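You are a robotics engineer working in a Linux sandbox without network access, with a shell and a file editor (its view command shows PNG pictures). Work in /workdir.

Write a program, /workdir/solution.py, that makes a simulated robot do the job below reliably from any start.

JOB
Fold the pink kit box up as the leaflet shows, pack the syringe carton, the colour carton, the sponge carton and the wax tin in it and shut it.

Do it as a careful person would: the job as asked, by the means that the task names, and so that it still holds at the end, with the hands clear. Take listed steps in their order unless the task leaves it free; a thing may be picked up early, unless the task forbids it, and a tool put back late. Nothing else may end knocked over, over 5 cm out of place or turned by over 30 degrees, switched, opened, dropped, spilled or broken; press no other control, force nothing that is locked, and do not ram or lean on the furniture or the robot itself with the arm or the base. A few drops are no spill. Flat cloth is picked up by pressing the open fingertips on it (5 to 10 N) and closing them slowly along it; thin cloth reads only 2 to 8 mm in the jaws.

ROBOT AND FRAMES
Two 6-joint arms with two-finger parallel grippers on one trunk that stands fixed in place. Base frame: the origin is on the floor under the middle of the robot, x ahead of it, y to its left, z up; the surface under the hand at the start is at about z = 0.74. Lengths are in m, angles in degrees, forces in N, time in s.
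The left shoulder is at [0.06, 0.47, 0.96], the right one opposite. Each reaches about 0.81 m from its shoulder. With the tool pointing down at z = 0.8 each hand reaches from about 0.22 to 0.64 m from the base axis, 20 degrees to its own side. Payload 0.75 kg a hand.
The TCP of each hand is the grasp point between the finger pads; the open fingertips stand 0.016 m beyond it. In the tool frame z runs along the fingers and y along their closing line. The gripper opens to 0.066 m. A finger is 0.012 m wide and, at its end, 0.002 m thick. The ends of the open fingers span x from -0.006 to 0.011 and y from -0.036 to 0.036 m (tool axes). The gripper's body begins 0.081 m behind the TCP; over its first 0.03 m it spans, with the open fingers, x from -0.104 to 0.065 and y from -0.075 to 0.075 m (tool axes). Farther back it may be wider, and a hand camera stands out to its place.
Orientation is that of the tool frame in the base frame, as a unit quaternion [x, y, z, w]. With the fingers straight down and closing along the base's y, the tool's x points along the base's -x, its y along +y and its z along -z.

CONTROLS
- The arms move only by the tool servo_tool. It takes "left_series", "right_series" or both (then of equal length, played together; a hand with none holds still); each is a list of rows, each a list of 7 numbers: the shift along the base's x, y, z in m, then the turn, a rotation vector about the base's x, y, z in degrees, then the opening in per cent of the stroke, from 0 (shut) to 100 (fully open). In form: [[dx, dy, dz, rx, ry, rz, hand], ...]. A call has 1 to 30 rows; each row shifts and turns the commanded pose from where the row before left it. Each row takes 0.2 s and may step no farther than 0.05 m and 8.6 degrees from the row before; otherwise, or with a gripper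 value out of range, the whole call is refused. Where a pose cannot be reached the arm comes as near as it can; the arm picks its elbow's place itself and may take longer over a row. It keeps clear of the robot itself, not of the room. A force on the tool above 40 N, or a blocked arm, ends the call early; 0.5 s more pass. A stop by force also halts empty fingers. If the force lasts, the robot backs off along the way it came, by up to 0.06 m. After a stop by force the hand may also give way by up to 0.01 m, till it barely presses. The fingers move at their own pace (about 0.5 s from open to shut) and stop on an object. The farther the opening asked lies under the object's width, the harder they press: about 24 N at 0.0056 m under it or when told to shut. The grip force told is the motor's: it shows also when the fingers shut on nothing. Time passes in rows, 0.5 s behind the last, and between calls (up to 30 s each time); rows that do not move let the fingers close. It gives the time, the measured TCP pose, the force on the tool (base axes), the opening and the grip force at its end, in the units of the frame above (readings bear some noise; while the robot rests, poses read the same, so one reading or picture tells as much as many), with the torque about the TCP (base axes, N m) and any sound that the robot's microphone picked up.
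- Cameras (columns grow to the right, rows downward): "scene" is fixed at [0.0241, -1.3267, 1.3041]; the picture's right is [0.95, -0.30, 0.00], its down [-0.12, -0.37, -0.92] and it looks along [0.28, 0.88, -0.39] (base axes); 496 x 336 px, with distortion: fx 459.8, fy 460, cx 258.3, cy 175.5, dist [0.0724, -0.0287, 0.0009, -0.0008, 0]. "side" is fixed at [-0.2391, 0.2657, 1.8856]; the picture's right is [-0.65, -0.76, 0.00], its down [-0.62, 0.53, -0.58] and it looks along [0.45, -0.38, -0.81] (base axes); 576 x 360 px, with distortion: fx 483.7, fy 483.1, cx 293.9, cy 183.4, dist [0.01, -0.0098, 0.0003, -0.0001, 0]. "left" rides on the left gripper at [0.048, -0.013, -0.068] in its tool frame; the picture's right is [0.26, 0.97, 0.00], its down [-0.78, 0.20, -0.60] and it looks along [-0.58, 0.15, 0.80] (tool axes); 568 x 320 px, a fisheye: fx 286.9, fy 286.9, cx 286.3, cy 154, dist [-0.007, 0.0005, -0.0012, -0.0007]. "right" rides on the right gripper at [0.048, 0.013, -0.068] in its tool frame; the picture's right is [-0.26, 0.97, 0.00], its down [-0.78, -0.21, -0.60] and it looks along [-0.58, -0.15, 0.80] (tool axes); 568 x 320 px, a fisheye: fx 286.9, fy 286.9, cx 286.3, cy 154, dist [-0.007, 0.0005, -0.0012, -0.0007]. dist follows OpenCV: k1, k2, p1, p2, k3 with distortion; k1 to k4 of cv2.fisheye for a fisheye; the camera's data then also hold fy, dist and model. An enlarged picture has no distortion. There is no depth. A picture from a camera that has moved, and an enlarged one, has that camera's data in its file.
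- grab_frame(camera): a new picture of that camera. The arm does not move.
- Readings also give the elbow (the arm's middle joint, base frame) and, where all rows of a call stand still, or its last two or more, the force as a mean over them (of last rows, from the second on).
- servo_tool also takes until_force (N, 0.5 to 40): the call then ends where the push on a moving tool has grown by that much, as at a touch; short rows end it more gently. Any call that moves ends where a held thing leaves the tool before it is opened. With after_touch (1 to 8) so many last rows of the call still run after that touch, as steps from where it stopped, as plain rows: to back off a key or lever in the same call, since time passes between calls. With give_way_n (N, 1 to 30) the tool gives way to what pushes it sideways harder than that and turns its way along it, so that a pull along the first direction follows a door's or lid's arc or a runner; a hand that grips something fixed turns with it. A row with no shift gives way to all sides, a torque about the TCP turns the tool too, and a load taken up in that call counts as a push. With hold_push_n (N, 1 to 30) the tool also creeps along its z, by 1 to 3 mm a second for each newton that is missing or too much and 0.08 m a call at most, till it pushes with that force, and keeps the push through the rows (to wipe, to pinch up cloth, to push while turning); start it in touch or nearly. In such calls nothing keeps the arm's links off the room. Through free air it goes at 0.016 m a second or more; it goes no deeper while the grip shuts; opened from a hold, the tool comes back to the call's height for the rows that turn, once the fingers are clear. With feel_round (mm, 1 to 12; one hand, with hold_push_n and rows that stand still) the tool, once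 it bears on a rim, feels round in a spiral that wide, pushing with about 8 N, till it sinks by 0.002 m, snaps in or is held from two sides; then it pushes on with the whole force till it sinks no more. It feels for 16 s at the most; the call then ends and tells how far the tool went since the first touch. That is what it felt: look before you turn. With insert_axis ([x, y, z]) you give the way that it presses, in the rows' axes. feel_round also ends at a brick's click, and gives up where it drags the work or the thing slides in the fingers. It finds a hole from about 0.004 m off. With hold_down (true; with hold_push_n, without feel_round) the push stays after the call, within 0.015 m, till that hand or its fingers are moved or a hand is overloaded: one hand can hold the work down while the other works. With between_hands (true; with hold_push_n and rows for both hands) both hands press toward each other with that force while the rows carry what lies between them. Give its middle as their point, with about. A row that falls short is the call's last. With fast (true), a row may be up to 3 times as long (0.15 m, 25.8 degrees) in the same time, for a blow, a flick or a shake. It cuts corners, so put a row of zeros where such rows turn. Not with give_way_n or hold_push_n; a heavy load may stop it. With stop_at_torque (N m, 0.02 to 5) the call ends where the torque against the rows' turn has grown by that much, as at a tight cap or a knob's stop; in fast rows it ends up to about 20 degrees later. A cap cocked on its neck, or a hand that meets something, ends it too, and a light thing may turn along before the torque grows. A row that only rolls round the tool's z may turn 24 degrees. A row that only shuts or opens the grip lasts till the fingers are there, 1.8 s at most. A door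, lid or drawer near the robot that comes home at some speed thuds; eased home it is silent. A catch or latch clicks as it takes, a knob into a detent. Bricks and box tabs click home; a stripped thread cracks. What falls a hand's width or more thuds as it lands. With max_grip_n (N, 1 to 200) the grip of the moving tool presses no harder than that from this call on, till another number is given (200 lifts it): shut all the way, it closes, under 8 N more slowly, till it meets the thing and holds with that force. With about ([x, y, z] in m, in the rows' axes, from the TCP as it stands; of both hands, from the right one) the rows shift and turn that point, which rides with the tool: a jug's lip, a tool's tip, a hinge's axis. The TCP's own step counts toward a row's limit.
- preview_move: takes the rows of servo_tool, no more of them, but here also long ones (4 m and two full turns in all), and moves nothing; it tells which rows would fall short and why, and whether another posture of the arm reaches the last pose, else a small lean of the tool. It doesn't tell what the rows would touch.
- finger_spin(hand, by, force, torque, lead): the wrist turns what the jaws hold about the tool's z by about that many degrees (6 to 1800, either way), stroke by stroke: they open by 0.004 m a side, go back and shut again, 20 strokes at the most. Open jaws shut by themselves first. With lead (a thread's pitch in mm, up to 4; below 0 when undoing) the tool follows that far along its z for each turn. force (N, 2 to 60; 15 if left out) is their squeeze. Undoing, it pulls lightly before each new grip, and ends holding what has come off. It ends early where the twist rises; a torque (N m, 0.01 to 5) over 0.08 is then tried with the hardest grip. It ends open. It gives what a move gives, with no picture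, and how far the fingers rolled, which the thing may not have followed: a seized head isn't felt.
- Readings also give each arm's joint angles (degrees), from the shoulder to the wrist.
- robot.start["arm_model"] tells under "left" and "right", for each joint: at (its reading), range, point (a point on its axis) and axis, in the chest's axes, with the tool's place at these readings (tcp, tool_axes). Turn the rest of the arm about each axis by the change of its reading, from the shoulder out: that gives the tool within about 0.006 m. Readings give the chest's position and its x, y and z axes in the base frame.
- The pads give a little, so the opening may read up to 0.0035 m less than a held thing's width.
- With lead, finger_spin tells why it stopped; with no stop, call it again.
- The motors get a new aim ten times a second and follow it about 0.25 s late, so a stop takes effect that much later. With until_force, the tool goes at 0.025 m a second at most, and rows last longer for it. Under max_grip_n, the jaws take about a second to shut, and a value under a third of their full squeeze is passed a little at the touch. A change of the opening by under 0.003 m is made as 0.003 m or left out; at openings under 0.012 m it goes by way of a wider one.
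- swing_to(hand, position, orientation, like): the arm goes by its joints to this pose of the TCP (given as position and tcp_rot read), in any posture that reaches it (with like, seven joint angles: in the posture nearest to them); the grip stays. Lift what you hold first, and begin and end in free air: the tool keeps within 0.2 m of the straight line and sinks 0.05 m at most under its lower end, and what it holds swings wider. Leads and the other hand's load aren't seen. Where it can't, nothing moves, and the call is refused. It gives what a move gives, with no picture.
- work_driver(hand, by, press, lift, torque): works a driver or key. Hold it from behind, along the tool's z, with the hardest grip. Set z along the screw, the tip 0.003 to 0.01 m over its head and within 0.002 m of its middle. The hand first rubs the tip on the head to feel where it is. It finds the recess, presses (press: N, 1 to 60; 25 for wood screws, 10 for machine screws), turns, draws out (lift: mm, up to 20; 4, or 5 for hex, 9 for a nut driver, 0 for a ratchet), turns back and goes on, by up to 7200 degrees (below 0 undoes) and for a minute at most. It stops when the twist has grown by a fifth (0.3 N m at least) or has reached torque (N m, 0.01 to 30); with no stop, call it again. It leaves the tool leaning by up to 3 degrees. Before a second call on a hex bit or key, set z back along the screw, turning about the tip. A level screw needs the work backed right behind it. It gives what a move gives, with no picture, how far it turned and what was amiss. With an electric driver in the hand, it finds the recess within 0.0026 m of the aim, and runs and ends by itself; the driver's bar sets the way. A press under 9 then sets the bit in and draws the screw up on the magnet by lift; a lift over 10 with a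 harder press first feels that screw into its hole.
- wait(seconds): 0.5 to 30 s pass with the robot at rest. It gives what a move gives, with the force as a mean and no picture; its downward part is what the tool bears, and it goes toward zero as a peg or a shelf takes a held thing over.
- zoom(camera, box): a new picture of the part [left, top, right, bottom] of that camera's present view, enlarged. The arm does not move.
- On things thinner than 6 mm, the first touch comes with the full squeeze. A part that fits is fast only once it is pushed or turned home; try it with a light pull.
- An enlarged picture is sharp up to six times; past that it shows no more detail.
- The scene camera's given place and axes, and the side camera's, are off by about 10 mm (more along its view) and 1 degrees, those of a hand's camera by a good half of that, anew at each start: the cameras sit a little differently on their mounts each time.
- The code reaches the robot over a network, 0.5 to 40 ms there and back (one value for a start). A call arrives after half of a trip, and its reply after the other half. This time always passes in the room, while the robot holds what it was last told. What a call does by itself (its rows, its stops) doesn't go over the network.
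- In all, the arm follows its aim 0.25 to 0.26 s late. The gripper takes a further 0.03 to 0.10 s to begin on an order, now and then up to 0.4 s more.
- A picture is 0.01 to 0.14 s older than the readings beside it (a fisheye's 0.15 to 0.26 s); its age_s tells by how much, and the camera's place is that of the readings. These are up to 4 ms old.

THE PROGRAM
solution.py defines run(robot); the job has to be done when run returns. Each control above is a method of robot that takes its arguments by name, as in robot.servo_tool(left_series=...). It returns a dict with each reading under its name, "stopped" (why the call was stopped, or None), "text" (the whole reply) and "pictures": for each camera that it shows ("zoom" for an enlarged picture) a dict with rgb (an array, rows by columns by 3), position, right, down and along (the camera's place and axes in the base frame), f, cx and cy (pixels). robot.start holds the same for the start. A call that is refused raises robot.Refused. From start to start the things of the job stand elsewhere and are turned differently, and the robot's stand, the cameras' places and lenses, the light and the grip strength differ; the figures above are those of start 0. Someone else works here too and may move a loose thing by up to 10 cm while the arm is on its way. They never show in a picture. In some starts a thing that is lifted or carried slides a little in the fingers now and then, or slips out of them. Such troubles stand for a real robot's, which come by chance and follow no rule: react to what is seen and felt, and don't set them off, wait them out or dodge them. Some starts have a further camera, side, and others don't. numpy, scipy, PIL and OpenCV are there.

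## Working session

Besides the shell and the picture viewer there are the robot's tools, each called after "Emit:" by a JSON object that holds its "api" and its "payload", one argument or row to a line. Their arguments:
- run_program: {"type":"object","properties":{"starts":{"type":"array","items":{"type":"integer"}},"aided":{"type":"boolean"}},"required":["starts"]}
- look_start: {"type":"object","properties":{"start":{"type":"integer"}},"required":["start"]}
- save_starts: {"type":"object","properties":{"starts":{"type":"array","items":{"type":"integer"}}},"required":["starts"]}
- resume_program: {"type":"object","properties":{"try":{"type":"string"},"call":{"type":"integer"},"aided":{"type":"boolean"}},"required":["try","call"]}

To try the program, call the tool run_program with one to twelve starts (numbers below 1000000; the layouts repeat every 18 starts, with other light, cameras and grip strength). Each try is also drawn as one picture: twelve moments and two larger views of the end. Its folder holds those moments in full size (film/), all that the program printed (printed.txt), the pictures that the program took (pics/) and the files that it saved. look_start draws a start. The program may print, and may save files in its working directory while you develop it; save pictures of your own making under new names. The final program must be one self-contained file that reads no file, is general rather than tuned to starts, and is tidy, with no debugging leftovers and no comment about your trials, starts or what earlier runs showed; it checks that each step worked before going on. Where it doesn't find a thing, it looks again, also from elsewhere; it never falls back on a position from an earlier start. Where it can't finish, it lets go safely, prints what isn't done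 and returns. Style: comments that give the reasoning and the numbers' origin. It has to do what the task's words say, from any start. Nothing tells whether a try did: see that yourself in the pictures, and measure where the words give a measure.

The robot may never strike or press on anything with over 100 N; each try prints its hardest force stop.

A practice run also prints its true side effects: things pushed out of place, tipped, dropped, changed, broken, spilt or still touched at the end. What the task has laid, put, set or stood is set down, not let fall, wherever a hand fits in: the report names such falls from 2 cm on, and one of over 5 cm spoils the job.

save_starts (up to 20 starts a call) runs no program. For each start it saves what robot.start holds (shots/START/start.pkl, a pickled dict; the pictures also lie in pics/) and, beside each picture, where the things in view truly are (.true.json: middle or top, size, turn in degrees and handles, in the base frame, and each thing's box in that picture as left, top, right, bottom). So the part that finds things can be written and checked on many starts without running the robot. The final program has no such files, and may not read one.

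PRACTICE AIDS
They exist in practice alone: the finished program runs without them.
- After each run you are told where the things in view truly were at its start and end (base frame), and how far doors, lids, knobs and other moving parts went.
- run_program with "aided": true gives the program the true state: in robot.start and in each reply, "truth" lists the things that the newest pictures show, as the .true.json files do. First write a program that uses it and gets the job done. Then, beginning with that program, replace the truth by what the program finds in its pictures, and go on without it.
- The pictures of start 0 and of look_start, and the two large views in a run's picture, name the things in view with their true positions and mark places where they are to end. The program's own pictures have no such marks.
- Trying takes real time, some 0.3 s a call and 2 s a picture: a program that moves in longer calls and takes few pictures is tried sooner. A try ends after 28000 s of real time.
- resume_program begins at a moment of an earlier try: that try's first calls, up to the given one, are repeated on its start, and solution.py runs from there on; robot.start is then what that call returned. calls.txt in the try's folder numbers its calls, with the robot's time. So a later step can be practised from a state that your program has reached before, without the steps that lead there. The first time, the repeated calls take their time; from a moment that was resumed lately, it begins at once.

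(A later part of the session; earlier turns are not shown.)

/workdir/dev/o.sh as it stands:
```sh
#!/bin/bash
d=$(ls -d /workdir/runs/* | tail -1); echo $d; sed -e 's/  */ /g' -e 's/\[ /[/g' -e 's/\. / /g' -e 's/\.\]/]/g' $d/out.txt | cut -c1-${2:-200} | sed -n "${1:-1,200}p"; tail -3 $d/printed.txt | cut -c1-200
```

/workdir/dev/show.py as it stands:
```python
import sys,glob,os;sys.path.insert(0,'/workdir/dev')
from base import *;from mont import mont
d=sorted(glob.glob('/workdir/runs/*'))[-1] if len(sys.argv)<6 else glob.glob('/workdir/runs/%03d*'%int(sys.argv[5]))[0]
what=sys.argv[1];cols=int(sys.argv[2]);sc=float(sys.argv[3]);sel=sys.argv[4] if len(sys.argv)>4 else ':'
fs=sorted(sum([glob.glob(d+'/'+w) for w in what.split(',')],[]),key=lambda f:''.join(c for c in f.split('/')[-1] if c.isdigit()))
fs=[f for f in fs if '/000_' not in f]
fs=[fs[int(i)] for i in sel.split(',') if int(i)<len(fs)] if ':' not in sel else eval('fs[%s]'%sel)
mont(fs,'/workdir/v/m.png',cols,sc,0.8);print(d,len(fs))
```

Emit:
{"api": "run_program", "payload": {
  "starts": [4],
  "aided": true
}}

```text
start 4: the program ran to its end; ended at 43 s after 43 calls; force stops 0; side effects: kit box is still touched; kit box flap is still touched; picture: runs/011_start4/film.png
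truly, at the start (base frame, m): pink kit box middle [0.4, -0.085, 0.741], turned 175.0 degrees; syringe carton middle [0.437, 0.173, 0.749], turned -162.0 degrees; pink kit box inside top [0.4, -0.087, 0.743], turned 175.0 degrees; colour carton middle [0.324, 0.275, 0.749], turned -94.0 degrees; sponge carton middle [0.541, 0.097, 0.749], turned -90.0 degrees; wax tin middle [0.625, 0.196, 0.749], turned 97.0 degrees; pink kit box right side middle [0.285, -0.075, 0.741], turned to 0.0 degrees (shut 90.0, open 0.0); pink kit box right back ear middle [0.277, -0.174, 0.741], turned to 0.0 degrees (shut 90.0, open 0.0); pink kit box back wall middle [0.391, -0.185, 0.741], turned to -0.0 degrees (shut 90.0, open 0.0); pink kit box front wall middle [0.409, 0.014, 0.741], turned to -0.0 degrees (shut 90.0, open 0.0); pink kit box right front ear middle [0.295, 0.027, 0.741], turned to -0.0 degrees (shut 90.0, open 0.0); pink kit box wall top middle [0.412, 0.041, 0.741], turned to -0.0 degrees (shut 90.0, open 0.0); pink kit box left side middle [0.515, -0.096, 0.741], turned to 0.0 degrees (shut 90.0, open 0.0); pink kit box inner wall middle [0.414, 0.068, 0.741], turned to 0.0 degrees (shut 90.0, open 0.0); pink kit box right lid wing middle [0.278, -0.274, 0.741], turned to 0.0 degrees (shut 90.0, open 0.0); pink kit box lid middle [0.383, -0.28, 0.741], turned to 0.0 degrees (shut 90.0, open 0.0)
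truly, at the end (base frame, m): pink kit box middle [0.407, -0.084, 0.741], turned 175.0 degrees; syringe carton middle [0.437, 0.173, 0.749], turned -162.0 degrees; pink kit box inside top [0.407, -0.086, 0.743], turned 175.0 degrees; colour carton middle [0.324, 0.275, 0.749], turned -94.0 degrees; sponge carton middle [0.541, 0.097, 0.749], turned -90.0 degrees; wax tin middle [0.625, 0.196, 0.749], turned 97.0 degrees; pink kit box lid flap middle [0.384, -0.369, 0.753], turned to -0.0 degrees (shut 90.0, open 0.0); pink kit box front wall middle [0.415, 0.015, 0.742], turned to 0.0 degrees (shut 90.0, open 0.0); pink kit box right side middle [0.292, -0.075, 0.742], turned to 0.0 degrees (shut 90.0, open 0.0); pink kit box wall top middle [0.417, 0.042, 0.742], turned to -0.0 degrees (shut 90.0, open 0.0); pink kit box lid middle [0.391, -0.279, 0.747], turned to 2.9 degrees (shut 90.0, open 0.0); pink kit box right front ear middle [0.301, 0.027, 0.742], turned to 0.0 degrees (shut 90.0, open 0.0); pink kit box inner wall middle [0.419, 0.069, 0.742], turned to -0.0 degrees (shut 90.0, open 0.0); pink kit box back wall middle [0.399, -0.184, 0.742], turned to 1.0 degrees (shut 90.0, open 0.0); pink kit box right lid wing middle [0.286, -0.273, 0.747], turned to 0.0 degrees (shut 90.0, open 0.0); pink kit box left side middle [0.522, -0.094, 0.742], turned to 0.0 degrees (shut 90.0, open 0.0)
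truly, parts that move: pink kit box right side turns from 90 (shut) to 0 (open) degrees: 0 at the start, 0 to 0 on the way, 0 at the end; pink kit box right back ear turns from 90 (shut) to 0 (open) degrees: 0 at the start, 0 to 0 on the way, 0 at the end; pink kit box back wall turns from 90 (shut) to 0 (open) degrees: -0 at the start, -0 to 1 on the way, 1 at the end; pink kit box front wall turns from 90 (shut) to 0 (open) degrees: -0 at the start, -0 to -0 on the way, 0 at the end; pink kit box right front ear turns from 90 (shut) to 0 (open) degrees: -0 at the start, -0 to -0 on the way, 0 at the end; pink kit box wall top turns from 90 (shut) to 0 (open) degrees: -0 at the start, -0 to -0 on the way, -0 at the end; pink kit box left side turns from 90 (shut) to 0 (open) degrees: 0 at the start, 0 to 0 on the way, 0 at the end; pink kit box inner wall turns from 90 (shut) to 0 (open) degrees: 0 at the start, 0 to 0 on the way, -0 at the end
```

```bash
cd /workdir; dev/o.sh; python3 dev/show.py 'pics/*zoom.png' 5 0.5 :
```

```text
/workdir/runs/011_start4
2 l tip [-33.9 152.4 113.7] err [-3.9 2.4 -6.3] F [-2 2 1] w 65.9 G 0.1 
4 see l 419 tip [-33.1 151.4 116.4] d [0.8 -0.8 2.6] [0.4, -0.085, 0.741] 175.0 t0
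6 r tip [-2.2 -250.1 112.2] err [-2.2 -0.1 2.2] F [-0 0 1] w 65.9 G 0.0 
8 see r 143 tip [1.9 -250.5 115.3] d [4.2 -0.3 3.3] [0.4, -0.085, 0.741] 175.0 t0
10 l tip [-21.4 32.5 25.3] err [-1.4 2.5 -4.7] F [-2 2 1] w 0.0 G 23.2 
11 l tip [-19.3 25.3 5.9] err [0.7 -4.7 10.9] F [-3 5 9] w 0.0 G 23.6 
13 r tip [-0.4 -289.6 74.8] err [-0.4 1.1 1.4] F [-0 -0 1] w 65.9 G 0.1 
15 see r 182 tip [-5.4 -283.3 75 ] d [-4.8 6.3 0.3] [0.403, -0.091, 0.741] 175.0 t0
21 exact r [-0.2 -290.7 32.6] err [-0.2 0 -0.7]
23 see r 146 tip [-4.9 -284.3 32.6] d [-4.9 6.4 0 ] [0.404, -0.091, 0.741] 175.0 t0
23 STATE s1
24 r tip [0.1 -291.7 24.1] err [0.1 -1 3.8] F [-4 -3 10] w 65.1 G 0.1 
25 [0.404, -0.091, 0.741] 175.0 t0 [-0 -314.7 1.1]
26 r tip [0.4 -291.4 24 ] err [0.4 -5.7 3.7] F [-6 -7 14] w 65.1 G 0.0 
27 [0.404, -0.091, 0.741] 175.0 t0 [0.1 -314.4 1 ]
28 r tip [1.3 -290.7 24.4] err [1.3 -10.1 4 ] F [-7 -12 15] w 65.5 G 0.0 
29 [0.404, -0.091, 0.741] 175.0 t0 [0.6 -313.8 1.2]
30 r tip [3 -285.4 24.4] err [3 -9.7 4.1] F [-1 -8 7] w 65.9 G 0.1 
31 [0.404, -0.091, 0.741] 175.0 t0 [2.4 -308.8 1.2]
32 r tip [5.8 -283 24.2] err [5.8 -12.3 3.9] F [-1 -10 6] w 65.9 G 0.0 
33 [0.405, -0.089, 0.741] 175.0 t0 [5.1 -306.5 1.1]
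34 r tip [7.9 -280.3 24.5] err [7.9 -14.6 4.1] F [1 -8 1] w 65.9 G 0.2 
35 [0.406, -0.086, 0.742] 175.0 t0 [7.1 -303.8 1.4]
36 r tip [6.2 -278.3 25.1] err [6.2 -13.7 0.8] F [2 -8 -2] w 65.9 G 0.4 
37 [0.407, -0.085, 0.741] 175.0 t0 [5.8 -302.1 2.2]
38 r tip [6.6 -278 29.4] err [6.6 -14.3 1.1] F [2 -8 -2] w 65.9 G 0.7 
39 l=1.1 [0.407, -0.085, 0.741] 175.0 t0 [6.4 -301.7 6.6]
40 r tip [7.2 -278.1 34 ] err [7.2 -15.4 1.7] F [1 -10 -1] w 65.9 G 0.3 
41 bw=0.8 l=1.9 [0.407, -0.085, 0.741] 175.0 t0 [6.9 -301.8 11.2]
42 r tip [7.1 -277.2 37.5] err [7.1 -15.6 1.2] F [2 -10 -2] w 65.9 G 0.1 
43 bw=1.0 l=2.9 [0.407, -0.084, 0.741] 175.0 t0 [6.7 -301 14.7]
/workdir/runs/011_start4 10
```

View /workdir/v/m.png

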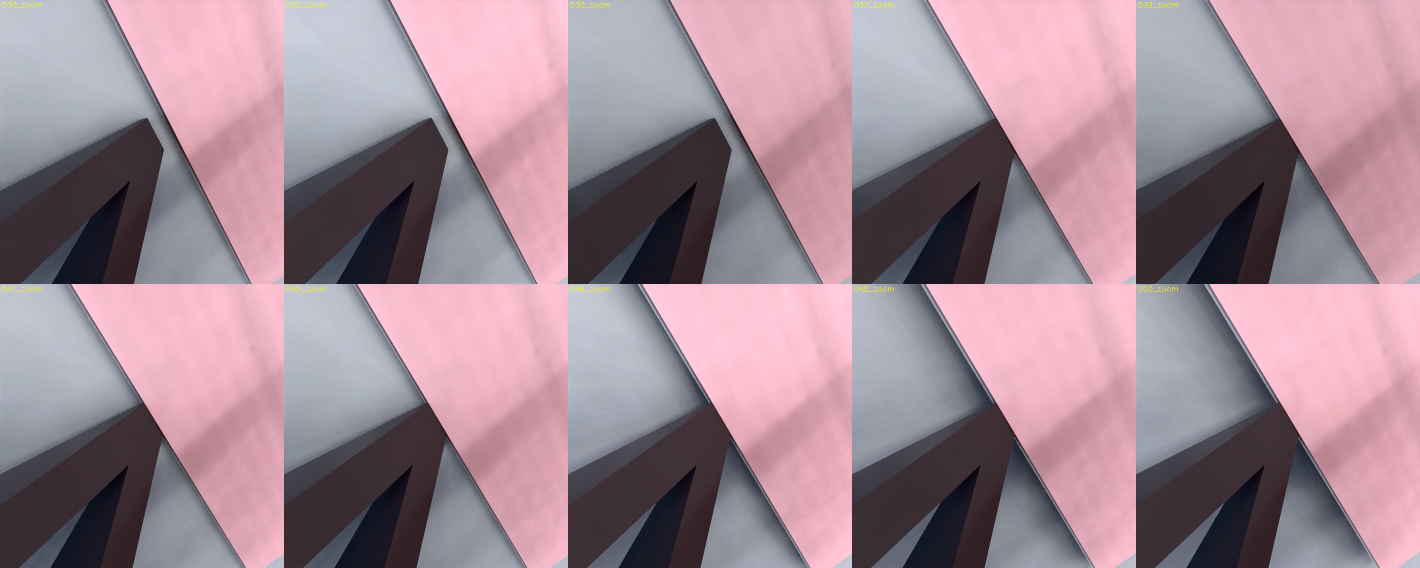

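```bash
cd /workdir; ls dev; wc -l dev/*.py
```

```text
arm.py
base.py
bot0.py
bot1.py
e1.py
e2.py
e3.py
e4.py
e5.py
e6.py
e7.py
geo0.py
groups.pkl
mk.sh
mont.py
o.sh
plot.py
show.py
t1.py
t2.py
t3.py
t4.py
t5.py
t6.py
truepose.npy
vis.py
  124 dev/arm.py
   77 dev/base.py
   43 dev/bot0.py
   50 dev/bot1.py
   20 dev/e1.py
   11 dev/e2.py
   16 dev/e3.py
   13 dev/e4.py
   17 dev/e5.py
    8 dev/e6.py
   15 dev/e7.py
   34 dev/geo0.py
   14 dev/mont.py
    9 dev/plot.py
    8 dev/show.py
   16 dev/t1.py
    8 dev/t2.py
   73 dev/t3.py
   24 dev/t4.py
   46 dev/t5.py
   31 dev/t6.py
  122 dev/vis.py
  779 total
```

```bash
cd /workdir/dev; cat base.py vis.py
```

```text
import numpy as np, cv2, pickle, time
from scipy.spatial.transform import Rotation as Rot
from scipy.optimize import least_squares

SIGN={'left':-1.0,'right':1.0}
def rot(axis,deg):
    a=np.radians(deg);c,s=np.cos(a),np.sin(a)
    if axis=='x':return np.array([[1,0,0],[0,c,-s],[0,s,c]])
    if axis=='y':return np.array([[c,0,s],[0,1,0],[-s,0,c]])
    return np.array([[c,-s,0],[s,c,0],[0,0,1]])
def T(R=None,p=None):
    M=np.eye(4)
    if R is not None:M[:3,:3]=R
    if p is not None:M[:3,3]=p
    return M
def inv(M):return T(M[:3,:3].T,-M[:3,:3].T@M[:3,3])
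def app(M,P):return np.asarray(P)@M[:3,:3].T+M[:3,3]
def twist(x):return T(Rot.from_rotvec(x[3:6]).as_matrix(),x[:3])
def untwist(M):return np.r_[M[:3,3],Rot.from_matrix(M[:3,:3]).as_rotvec()]
DOWN=np.diag([-1.,1,-1])
def down(yaw=0,pitch=0,roll=0):
    return rot('z',yaw)@rot('y',pitch)@rot('x',roll)@DOWN
def links(h,q):
    s=SIGN[h]
    A=T(rot('z',s*q[0]),[0.06,-s*0.47,0.96])
    B=A@T(rot('y',q[1]))
    C=B@T(rot('y',q[2]),[0.0596,0,0.3])
    D=C@T(rot('z',s*q[3]),[0,0,0.2])
    E=D@T(rot('y',q[4]),[0,0,0.1])
    F=E@T(rot('z',s*q[5]),[0,0,0.1997])
    return A,B,C,D,E,F
def fk(h,q):return links(h,q)[-1]
LIM=np.array([[-175,175],[-104,70],[2,178],[-175,175],[-105,126],[-175,175]],float)
def ik(h,M,flip=False):
    s=SIGN[h];w=M[:3,3]-0.1997*M[:3,2]-[0.06,-s*0.47,0.96]
    head=np.degrees(np.arctan2(w[1],w[0]));r=np.hypot(w[0],w[1]);d=np.linalg.norm(w)
    L1=np.hypot(0.0596,0.3);o=np.degrees(np.arctan2(0.0596,0.3))
    c=(d*d-L1*L1-0.09)/(2*L1*0.3)
    if abs(c)>1:return None
    e=np.arccos(c);a=np.arctan2(r,w[2])-np.arctan2(0.3*np.sin(e),L1+0.3*np.cos(e))
    q2=np.degrees(a)-o;q3=np.degrees(e)+o
    W=(rot('z',head)@rot('y',q2+q3)).T@M[:3,:3]
    q5=np.degrees(np.arccos(np.clip(W[2,2],-1,1)));q4=np.degrees(np.arctan2(W[1,2],W[0,2]));q6=np.degrees(np.arctan2(W[2,1],-W[2,0]))
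    if flip:q5=-q5;q4=(q4+360)%360-180;q6=(q6+360)%360-180
    return np.array([s*head,q2,q3,s*q4,q5,s*q6])
def margin(h,M):
    q=ik(h,M)
    return -99 if q is None else min((q-LIM[:,0]).min(),(LIM[:,1]-q).min())
def joints(r,h):return np.array(r[h+'_joint angles'])[[0,1,3,4,5,6]]
def pose(r,h):return T(Rot.from_quat(r[h+'_tcp_rot']).as_matrix(),r[h+'_position'])
def campose(p):
    R=np.column_stack([p['right'],p['down'],p['along']]);u,_,v=np.linalg.svd(R)
    return T(u@v,p['position'])
def project(p,X):
    """camera-frame points -> pixels"""
    X=np.asarray(X,float);z=np.maximum(X[...,2],1e-4);x,y=X[...,0]/z,X[...,1]/z
    m=p.get('model')
    if m=='fisheye':
        rr=np.hypot(X[...,0],X[...,1])+1e-12;t=np.arctan2(rr,X[...,2]);k=p['dist'];t2=t*t
        s=t*(1+t2*(k[0]+t2*(k[1]+t2*(k[2]+t2*k[3]))))/rr;x,y=X[...,0]*s,X[...,1]*s
    elif m=='radial':
        k=p['dist'];r2=np.minimum(x*x+y*y,1.0);s=1+r2*(k[0]+r2*(k[1]+r2*k[4]))
        x,y=x*s+2*k[2]*x*y+k[3]*(r2+2*x*x),y*s+k[2]*(r2+2*y*y)+2*k[3]*x*y
    return np.stack([p['f']*x+p['cx'],p.get('fy',p['f'])*y+p['cy']],-1)
def rays(p,uv):
    uv=np.asarray(uv,float);x=(uv[...,0]-p['cx'])/p['f'];y=(uv[...,1]-p['cy'])/p.get('fy',p['f'])
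    m=p.get('model')
    if m=='fisheye':
        td=np.hypot(x,y)+1e-12;t=td.copy();k=p['dist']
        for _ in range(6):t2=t*t;t=td/(1+t2*(k[0]+t2*(k[1]+t2*(k[2]+t2*k[3]))))
        return np.stack([x/td*np.sin(t),y/td*np.sin(t),np.cos(t)],-1)
    if m=='radial':
        k=p['dist'];x0,y0=x,y
        for _ in range(8):
            r2=x*x+y*y;s=1+r2*(k[0]+r2*(k[1]+r2*k[4]))
            x,y=(x0-2*k[2]*x*y-k[3]*(r2+2*x*x))/s,(y0-k[2]*(r2+2*y*y)-2*k[3]*x*y)/s
    d=np.stack([x,y,np.ones_like(x)],-1);return d/np.linalg.norm(d,axis=-1,keepdims=True)
from scipy.ndimage import map_coordinates
TIP=np.array([0.0036,0,0.016])
def finger_model(w):
    X=[];N=[];Tn=[]
    for s in(-1,1):
        A=np.array([8.5,s*w*500,16]);B=np.array([-1.35,s*w*500,16]);A2=A+[0,s*2.1,0]
        a=np.array([0.2,s*0.44,-1]);b=np.array([-0.36,s*0.1,-1])
        for p,q,n in[(A2+a,A2+a*25,[0,s,0.3]),(A+(B-A)*0.15,A+(B-A)*0.85,[0,0,1]),(B+b,B+b*35,[-1,0,0])]:
            for k in np.linspace(0,1,12):X.append(p+(q-p)*k);N.append(n);Tn.append((q-p)/np.linalg.norm(q-p))
    return np.array(X)/1000,np.array(Tn),np.array(N,float)
def chan(p,name):
    if name not in p:
        a=p['rgb'].astype(np.float32)
        p[name]=cv2.GaussianBlur({'pink':lambda:a[...,0]-a[...,1],'dark':lambda:-a.mean(2)}[name](),(0,0),0.8)
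    return p[name]
def search(p,name,X,Tn,N,rng,least):
    """X,Tn,N in the camera frame"""
    a=project(p,X);t=project(p,X+Tn*1e-4)-a;o=project(p,X+N*1e-4)-a
    n=np.c_[-t[:,1],t[:,0]];n/=np.linalg.norm(n,axis=1)[:,None]+1e-12;n*=np.sign((n*o).sum(1))[:,None]
    k=np.arange(-rng-3,rng+3.1,0.5);Q=a[:,None]+n[:,None]*k[None,:,None];H,W=p['rgb'].shape[:2]
    ok=(a[:,0]>4)&(a[:,0]<W-5)&(a[:,1]>4)&(a[:,1]<H-5)&(X[:,2]>0.01)
    pr=map_coordinates(chan(p,name),[Q[...,1],Q[...,0]],order=1,mode='nearest')
    g=(pr[:,:-4]-pr[:,4:]);j=(g*np.exp(-0.5*(k[2:-2]/rng)**2))[:,1:-1].argmax(1)+1;r=np.arange(len(j));y0,y1,y2=g[r,j-1],g[r,j],g[r,j+1]
    off=k[j+2]+0.25*np.clip((y0-y2)/np.minimum(y0-2*y1+y2,-1e-6),-2,2);ok&=y1>least
    return ok,a+n*off[:,None],n
def fit_fingers(p,HE0,w):
    X,Tn,N=finger_model(w);y=np.zeros(6)
    for rng in(30,20,10,5,3):
        C=inv(HE0@twist(y));ok,q,n=search(p,'dark',app(C,X),Tn@C[:3,:3].T,N@C[:3,:3].T,rng,15)
        s=least_squares(lambda y:np.r_[((project(p,app(inv(HE0@twist(y)),X[ok]))-q[ok])*n[ok]).sum(1),y*100],y,loss='cauchy',f_scale=rng/6);y=s.x
    return HE0@twist(y),int((abs(s.fun[:-6])<0.5).sum())
def finger_mask(p,HE,w,grow=4):
    m=np.zeros(p['rgb'].shape[:2],np.uint8);C=inv(HE)
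    for s in(-1,1):
        secs=[]
        for hgt,xa,xb in((0,8.5,-1.35),(40,17,-16),(52,28,-20),(62,30,-24),(80,24,-26)):
            secs.append([[x,s*(w*500+y),16-hgt] for x in(xa,xb) for y in(0,2.1+0.44*min(hgt,58))])
        secs=np.array(secs)/1000
        for a,b in zip(secs[:-1],secs[1:]):
            for k in np.arange(0,1,0.25):
                P=np.r_[a+(b-a)*k,a+(b-a)*(k+0.25)]
                cv2.fillConvexPoly(m,cv2.convexHull(np.clip(project(p,app(C,P)),-3000,3000).astype(np.int32)),1)
    return cv2.dilate(m,np.ones((2*grow+1,2*grow+1),np.uint8))
TH=0.003
def _half(pts,s):return np.array(pts,float)*[s,1]/1000
def _both(pts):a=np.array(pts,float);return np.r_[a,(a*[-1,1])[::-1]]/1000
# name: parent, hinge point, outward direction, outline
PANELS={'base':(None,None,None,_both([(91.6,76.6),(91.6,-76.6)]))}
for nm,s in(('left',1),('right',-1)):
    PANELS[nm+' side']=('base',(s*91.6,0),(s,0),_half([(91.6,73.3),(138.3,73.3),(138.3,-73.3),(91.6,-73.3)],s))
    PANELS[nm+' front ear']=(nm+' side',(s*115,73.3),(0,1),_half([(94.6,73.3),(94.6,132.3),(126.2,132.3),(136.4,112.5),(136.4,73.3)],s))
    PANELS[nm+' back ear']=(nm+' side',(s*115,-73.3),(0,-1),_half([(94.6,-73.3),(94.6,-126.6),(126.7,-126.6),(136.5,-106.4),(136.5,-73.3)],s))
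PANELS['front wall']=('base',(0,76.6),(0,1),_both([(92.7,123.7),(92.7,81.5),(91.6,76.6)]))
PANELS['wall top']=('front wall',(0,123.7),(0,1),_both([(88.3,130.4),(88.7,123.7)]))
PANELS['inner wall']=('wall top',(0,130.4),(0,1),_both([(33,174.4),(34.5,177.4),(65.9,177.4),(67.3,174.4),(85.4,174.4),(88.3,130.4)]))
PANELS['back wall']=('base',(0,-76.6),(0,-1),_both([(91.6,-76.6),(91.6,-123.6)]))
PANELS['lid']=('back wall',(0,-123.6),(0,-1),_both([(87.9,-123.6),(87.9,-266.9)]))
for nm,s in(('left',1),('right',-1)):
    PANELS[nm+' lid wing']=('lid',(s*87,-195),(s,0),_half([(87.9,-128.8),(95,-130.4),(103.9,-136.3),(114.9,-149.8),(126.4,-171.3),(126.4,-243.8),(87.9,-258.9)],s))
PANELS['lid flap']=('lid',(0,-266.9),(0,-1),_both([(82.3,-266.9),(70.9,-304.4)]))
HINGES=[n for n in PANELS if n!='base']
def frames(ang):
    F={'base':np.eye(4)}
    for n in HINGES:
        par,pt,d,_=PANELS[n];c=np.array([pt[0]/1000,pt[1]/1000,TH/2]);R=Rot.from_rotvec(np.radians(ang.get(n,0))*np.array([d[1],-d[0],0.])).as_matrix()
        F[n]=F[par]@T(R,c-R@c)
    return F
def inside(poly,P):
    a=poly[None];b=np.roll(poly,-1,0)[None];P=P[:,None]
    c=((a[...,1]>P[...,1])!=(b[...,1]>P[...,1]))&(P[...,0]<(b[...,0]-a[...,0])*(P[...,1]-a[...,1])/(b[...,1]-a[...,1]+1e-15)+a[...,0])
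    return c.sum(1)%2==1
def edge_samples(ds=0.003):
    out={}
    for n,(_,_,_,poly) in PANELS.items():
        loops=[poly]+([_half([(32,72.2),(32,67.6),(68.5,67.6),(68.5,72.2)],s) for s in(1,-1)] if n=='base' else[]);S=[]
        for li,L in enumerate(loops):
            sg=np.sign(np.sum(L[:,0]*np.roll(L[:,1],-1)-L[:,1]*np.roll(L[:,0],-1)))*(1 if li==0 else -1)
            for a,b in zip(L,np.roll(L,-1,0)):
                l=np.linalg.norm(b-a);k=int(l/ds);t=(b-a)/l
                for i in range(k):S.append([*(a+(b-a)*(i+0.5)/k),*t,sg*t[1],-sg*t[0]])
        S=np.array(S);fold=np.zeros(len(S),bool)
        for m,(_,_,_,pm) in PANELS.items():
            if m!=n and(PANELS[m][0]==n or PANELS[n][0]==m):fold|=inside(pm,S[:,:2]+S[:,4:]*0.0006)
        out[n]=S[~fold]
    return out
EDGES=edge_samples()
def visible_edges(ang,eye,names=None):
    """eye in box frame -> panel index, local point, tangent, normal"""
    F=frames(ang);I=[];P=[];Tn=[];N=[];W=[];loc={n:app(inv(F[n]),eye) for n in PANELS}
    for i,n in enumerate(PANELS):
        if names and n not in names:continue
        S=EDGES[n];e=loc[n];z=TH if e[2]>TH/2 else 0;X=np.c_[S[:,:2],np.full(len(S),z)]
        keep=abs(e[2]-z)/np.linalg.norm(X-e,axis=1)>0.12
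        I+=[i]*keep.sum();P.append(X[keep]);Tn.append(np.c_[S[keep,2:4],np.zeros(keep.sum())]);N.append(np.c_[S[keep,4:6],np.zeros(keep.sum())]);W.append(app(F[n],X[keep]))
    I=np.array(I,int);P,Tn,N,W=map(np.concatenate,(P,Tn,N,W));ok=np.ones(len(I),bool)
    for i,n in enumerate(PANELS):
        X=app(inv(F[n]),W);e=loc[n]
        for z in(0,TH):
            t=(z-X[:,2])/(e[2]-X[:,2]+1e-12);hit=(t>0.003)&(t<1)&(I!=i)&ok
            j=np.where(hit)[0];ok[j[inside(PANELS[n][3],(X[j]+(e-X[j])*t[j,None])[:,:2])]]=False
    return I[ok],P[ok],Tn[ok],N[ok]
def place(ang,I,P):
    F=np.array(list(frames(ang).values()))[I];return np.einsum('nij,nj->ni',F[:,:3,:3],P)+F[:,:3,3],F[:,:3,:3]
def fit_box(p,C0,ang,mask=None,free=(),rngs=(20,12,6,3,3),sig=(0.01,3)):
    """C0: camera in box frame"""
    x=np.zeros(6+len(free));w=np.r_[[0.3/sig[0]]*3,[0.3/np.radians(sig[1])]*3,[0.3/10]*len(free)]
    def st(x):return C0@twist(x[:6]),{**ang,**{n:ang.get(n,0)+a for n,a in zip(free,x[6:])}}
    for rng in rngs:
        C,a=st(x);I,P,Tn,N=visible_edges(a,C[:3,3]);X,R=place(a,I,P);Ci=inv(C);R=Ci[:3,:3]@R
        ok,q,n=search(p,'pink',app(Ci,X),np.einsum('nij,nj->ni',R,Tn),np.einsum('nij,nj->ni',R,N),rng,10)
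        if mask is not None:
            qi=np.clip(np.round(q).astype(int),0,np.array(mask.shape[::-1])-1);ok&=mask[qi[:,1],qi[:,0]]==0
        def f(x):
            C,a=st(x);Y=place(a,I[ok],P[ok])[0] if free else X[ok]
            return np.r_[((project(p,app(inv(C),Y))-q[ok])*n[ok]).sum(1),x*w]
        s=least_squares(f,x,loss='cauchy',f_scale=rng/6,x_scale='jac',max_nfev=15);x=s.x
    return *st(x),int((abs(s.fun[:ok.sum()])<0.7).sum())
def draw(p,C,ang):
    im=p['rgb'][...,::-1].copy();I,P,_,_=visible_edges(ang,C[:3,3])
    for a in project(p,app(inv(C),place(ang,I,P)[0])):
        if abs(a).max()<2000:cv2.circle(im,(int(round(a[0])),int(round(a[1]))),0,(0,255,0),-1)
    return im
```

```bash
cd /workdir/dev; cat arm.py e7.py; cat mk.sh o.sh show.py
```

```text
MM=1e-3
BAND=np.array([0.37,0.8,0.33,0.22,0.18,0.33])
def hand(tip,yaw=0,lean=0,toward=0,side=0,w=0.0):
    """tool pose from the tip point (mm). yaw: heading of the camera's view; the hand leans by lean towards heading toward. side: +-1 = that finger's inner corner"""
    R=rot('z',toward)@rot('y',lean)@rot('z',-toward)@rot('z',yaw)@DOWN
    return T(R,np.array(tip)*MM-R@(TIP+[0,side*w*MM/2,0]))
def about(axis,deg,point):
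    R=Rot.from_rotvec(np.array(axis,float)*np.radians(deg)).as_matrix();c=np.array(point)*MM
    return T(R,c-R@c)
def sh(*d):return T(None,np.array(d)*MM)
def split(h,M):
    z=-M[:3,2];ax=np.cross([0,0,1],z);n=np.linalg.norm(ax);lean=ax/(n+1e-12)*np.arctan2(n,z[2])
    Y=Rot.from_rotvec(-lean).as_matrix()@M[:3,:3]@DOWN;mid=SIGN[h]*np.radians(45)
    return np.r_[app(M,TIP),lean,(np.arctan2(Y[1,0],Y[0,0])-mid+np.pi)%(2*np.pi)-np.pi+mid]
def join(x):
    R=Rot.from_rotvec(x[3:6]).as_matrix()@rot('z',np.degrees(x[6]))@DOWN
    return T(R,x[:3]-R@TIP)
class Arm:
    def __init__(s,h,r):
        s.h=h;s.e=np.zeros(6);s.r=r;s.cmd=pose(r,h);s.lag=np.zeros(6);s.goal=s.cmd.copy();s.k=1;s.g=r[h+'_gripper_width']*1000;s.HE=None
    @property
    def q(s):return ik(s.h,pose(s.r,s.h))
    @property
    def true(s):return fk(s.h,s.q+s.e)
    @property
    def width(s):return s.r[s.h+'_gripper_width']
    @property
    def force(s):return np.array(s.r[s.h+'_wrist_force'])
    def dense(s,poses,grips,step,turn,fresh):
        a=split(s.h,s.true if fresh else s.goal);out=[];g0=s.g
        for M,g in zip(poses,grips):
            b=split(s.h,M);n=int(max(np.linalg.norm(b[:3]-a[:3])/step,np.degrees(np.linalg.norm(b[3:]-a[3:]))/turn,0.001)-1e-6)+1
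            out+=[(join(a+(b-a)*k/n),g0+(g-g0)*k/n) for k in range(1,n+1)];a=b;g0=g
        return out
    def rows(s,path,fresh):
        q0=s.q if fresh else ik(s.h,s.goal)-s.e;rows=[];C=s.cmd;lag=s.lag;states=[]
        for M,g in path:
            q=ik(s.h,M)
            if q is None:raise RuntimeError('unreachable')
            q=q-s.e;lag=np.clip(lag+(q-q0)/0.06,-1,1);q0=q;N=fk(s.h,q+BAND*lag)
            d=N[:3,3]-C[:3,3];w=Rot.from_matrix(N[:3,:3]@C[:3,:3].T).as_rotvec(degrees=True)
            k=min(1,0.049/(np.linalg.norm(d)+1e-9),8.5/(np.linalg.norm(w)+1e-9));d,w=d*k,w*k
            C=T(Rot.from_rotvec(w,degrees=True).as_matrix()@C[:3,:3],C[:3,3]+d)
            rows.append([*map(float,d),*map(float,w),float(np.clip(g/0.66,0,100))]);states.append((C,lag,M,g))
        return rows,states
    def learn(s):
        miss=s.q+s.e-ik(s.h,s.goal);c=ik(s.h,s.cmd)
        if c is not None:s.cmd=fk(s.h,c+miss*abs(s.lag)*max(1/s.k,0.6));s.k+=1
    def lost(s):s.cmd=pose(s.r,s.h);s.goal=s.true;s.lag=np.zeros(6);s.k=1
class Bot:
    def __init__(s,robot):
        s.robot=robot;s.r=robot.start;s.out=open('out.txt','w');s.n=0;s.truth={};s.ang={};s.fixed=dict(robot.start['pictures'])
        s.arm={h:Arm(h,s.r) for h in SIGN};s.L,s.R=s.arm['left'],s.arm['right'];s.note(s.r);s.B=None
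    def fingers(s):
        for h,a in s.arm.items():
            p=s.robot.start['pictures'][h];a.HE,n=fit_fingers(p,inv(pose(s.r,h))@campose(p),a.width)
    def p(s,*a):print(s.n,*a,file=s.out,flush=True)
    def note(s,r):
        for t in r.get('truth',[]):s.truth[t['name'].replace('pink kit box ','')]=t
    def call(s,name,**kw):
        r=getattr(s.robot,name)(**kw);s.n+=1;s.note(r)
        if 'left_position' in r:
            s.r=r
            for a in s.arm.values():a.r=r
        return r
    def wait(s,t=0.5):s.call('wait',seconds=t)
    def at(s,a):return inv(s.B)@a.true
    def tip(s,a,side=0):return app(s.at(a),TIP+[0,side*a.width/2,0])*1000
    def move(s,a,poses,g=None,step=25,turn=6,free=False,fresh=False,world=False,tag='',quiet=False,other=None,**kw):
        def prep(a,poses,g):
            if isinstance(poses,np.ndarray) and poses.ndim==2:poses=[poses]
            gs=[a.g if g is None else g]*len(poses) if np.ndim(g)==0 else g
            if np.ndim(g)==0 and g is not None:a.g=g
            return a.dense([M if world else s.B@M for M in poses],gs,step*MM,turn,fresh)
        P={a:prep(a,poses,g)}
        if other:P[other[0]]=prep(*other)
        n=max(map(len,P.values()));plan={x:x.rows(p+[p[-1]]*(n-len(p)),fresh) for x,p in P.items()}
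        for i in range(0,n,30):
            r=s.call('servo_tool',**{x.h+'_series':rows[i:i+30] for x,(rows,_) in plan.items()},**kw)
            for x,(_,st) in plan.items():x.cmd,x.lag,x.goal,x.g=st[min(i+30,n)-1]
            if r['stopped']:break
        extra=[k+':'+str(v)[:120] for k,v in r.items() if not k.startswith(('left_','right_','chest','text','truth','pictures','stopped','time_s')) and 'joints allow' not in k]
        if free:s.wait()
        for x in plan:
            e=(app(x.true,TIP)-app(x.goal,TIP))@s.B[:3,:3]*1000
            if not quiet or r['stopped'] or extra:s.p(tag,x.h[0],'tip',np.round(s.tip(x),1),'err',np.round(e,1),'F',np.round(x.force@s.B[:3,:3]),'w %.1f'%(x.width*1000),'G',s.r[x.h+'_grip_force'],r['stopped'] or '',*extra)
            if r['stopped'] or np.linalg.norm(e)>30:x.lost()
            elif free:x.learn()
        return r
    def exact(s,a,M,tol=1.0,n=3,**kw):
        s.move(a,M,free=True,fresh=True,quiet=True,**kw);M=a.goal
        for i in range(n):
            if np.linalg.norm(app(a.true,TIP)-app(M,TIP))<tol*MM:break
            s.move(a,M,world=True,free=True,fresh=True,quiet=True)
        s.p('exact',a.h[0],np.round(s.tip(a),1),'err',np.round((app(a.true,TIP)-app(M,TIP))*1000,1))
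    def g(s,a):return inv(s.B)@a.goal
    def grip(s,a,g,**kw):return s.move(a,[s.g(a)]*2,g=g,**kw)
    def snap(s,cam,box=None):
        q=s.call('grab_frame',camera=cam) if box is None else s.call('zoom',camera=cam,box=[float(b) for b in box])
        return list(q['pictures'].values())[0]
    def look(s,cam,centre,rad):
        p=s.fixed[cam];X=app(inv(campose(p)),centre);c=project(p,X);k=rad/np.linalg.norm(X)*p['f'];a=p['rgb'].shape[1]/p['rgb'].shape[0]
        return s.snap(cam,[max(0,c[0]-k*a),max(0,c[1]-k),min(p['rgb'].shape[1],c[0]+k*a),min(p['rgb'].shape[0],c[1]+k)])
    def angles(s):
        b=s.truth.get('pink kit box',{})
        return ' '.join('%s=%.1f'%(''.join(w[0] for w in n.split()),t['now']) for n,t in sorted(s.truth.items()) if 'now' in t and abs(t['now'])>0.5)+' %s %s t%s'%(b.get('centre'),b.get('yaw'),b.get('tilt'))
    def watch(s,at=(0,0,20),rad=0.1,cam='scene',tag=''):
        s.look(cam,app(s.B,np.array(at)*MM),rad);s.p(tag,'   watch',s.angles())
    def see(s,a,calib=False,free=(),tag=''):
        s.wait();p=s.snap(a.h);s.ang.update({n:t['now'] for n,t in s.truth.items() if 'now' in t})
        M0=s.at(a);C,an,n=fit_box(p,M0@a.HE,s.ang,finger_mask(p,a.HE,a.width),free)
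        M=C@inv(a.HE)
        if calib:a.e=ik(a.h,s.B@M)-a.q;a.goal=a.true
        cv2.imwrite('fit_%03d.png'%s.n,draw(p,C,an))
        s.p(tag,'   see',a.h[0],n,'tip',np.round(app(M,TIP)*1000,1),'d',np.round((app(M,TIP)-app(M0,TIP))*1000,1),s.angles())
    def truebox(s):
        b=s.truth['pink kit box'];s.B=T(rot('z',b['yaw']-180),[*b['centre'][:2],0.74])
    def dump(s,name):
        s.p('STATE',name);pickle.dump(({h:{k:v for k,v in a.__dict__.items() if k!='r'} for h,a in s.arm.items()},s.B,s.ang,s.truth,{c:{**p,'rgb':p['rgb'][:,:,:1]*0} for c,p in s.fixed.items()},s.n),open(name+'.pkl','wb'))
    def load(s,path):
        A,s.B,s.ang,s.truth,s.fixed,s.n=pickle.load(open(path,'rb'))
        for h in A:s.arm[h].__dict__.update(A[h])
def run(robot):
    np.set_printoptions(suppress=True);main(Bot(robot))
def main(b):
    b.fingers();b.B=T(rot('z',-5.09),[0.4002,-0.0854,0.74]);R,L=b.R,b.L
    b.move(L,hand((-30,150,120),-90,20,90),free=True);b.see(L,True)
    b.move(R,hand((0,-250,110),90,25,90),free=True);b.see(R,True)
    b.move(L,hand((-20,30,30),-50,35,130),g=0,free=True)
    b.move(L,hand((-20,30,-5),-50,35,130),step=5)
    b.move(R,hand((0,-314,50),0,45,-90,-1,66),free=True);b.see(R)
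    b.exact(R,hand((0,-314,10),0,45,-90,-1,66));b.see(R)
    b.dump('s1')
    def W(t=''):b.snap('right',[110,45,290,225]);b.p(t,b.angles(),np.round(b.tip(R,-1),1))
    b.move(R,sh(0,0,-13)@b.g(R),step=3);W()
    for i in range(5):
        b.move(R,sh(0,5,0)@b.g(R),step=2);W()
    for i in range(4):
        b.move(R,sh(0,1,4)@b.g(R),step=2);W()
#!/bin/bash
cd /workdir/dev; cat "$@" > ../solution.py
#!/bin/bash
d=$(ls -d /workdir/runs/* | tail -1); echo $d; sed -e 's/  */ /g' -e 's/\[ /[/g' -e 's/\. / /g' -e 's/\.\]/]/g' $d/out.txt | cut -c1-${2:-200} | sed -n "${1:-1,200}p"; tail -3 $d/printed.txt | cut -c1-200
import sys,glob,os;sys.path.insert(0,'/workdir/dev')
from base import *;from mont import mont
d=sorted(glob.glob('/workdir/runs/*'))[-1] if len(sys.argv)<6 else glob.glob('/workdir/runs/%03d*'%int(sys.argv[5]))[0]
what=sys.argv[1];cols=int(sys.argv[2]);sc=float(sys.argv[3]);sel=sys.argv[4] if len(sys.argv)>4 else ':'
fs=sorted(sum([glob.glob(d+'/'+w) for w in what.split(',')],[]),key=lambda f:''.join(c for c in f.split('/')[-1] if c.isdigit()))
fs=[f for f in fs if '/000_' not in f]
fs=[fs[int(i)] for i in sel.split(',') if int(i)<len(fs)] if ':' not in sel else eval('fs[%s]'%sel)
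mont(fs,'/workdir/v/m.png',cols,sc,0.8);print(d,len(fs))
```

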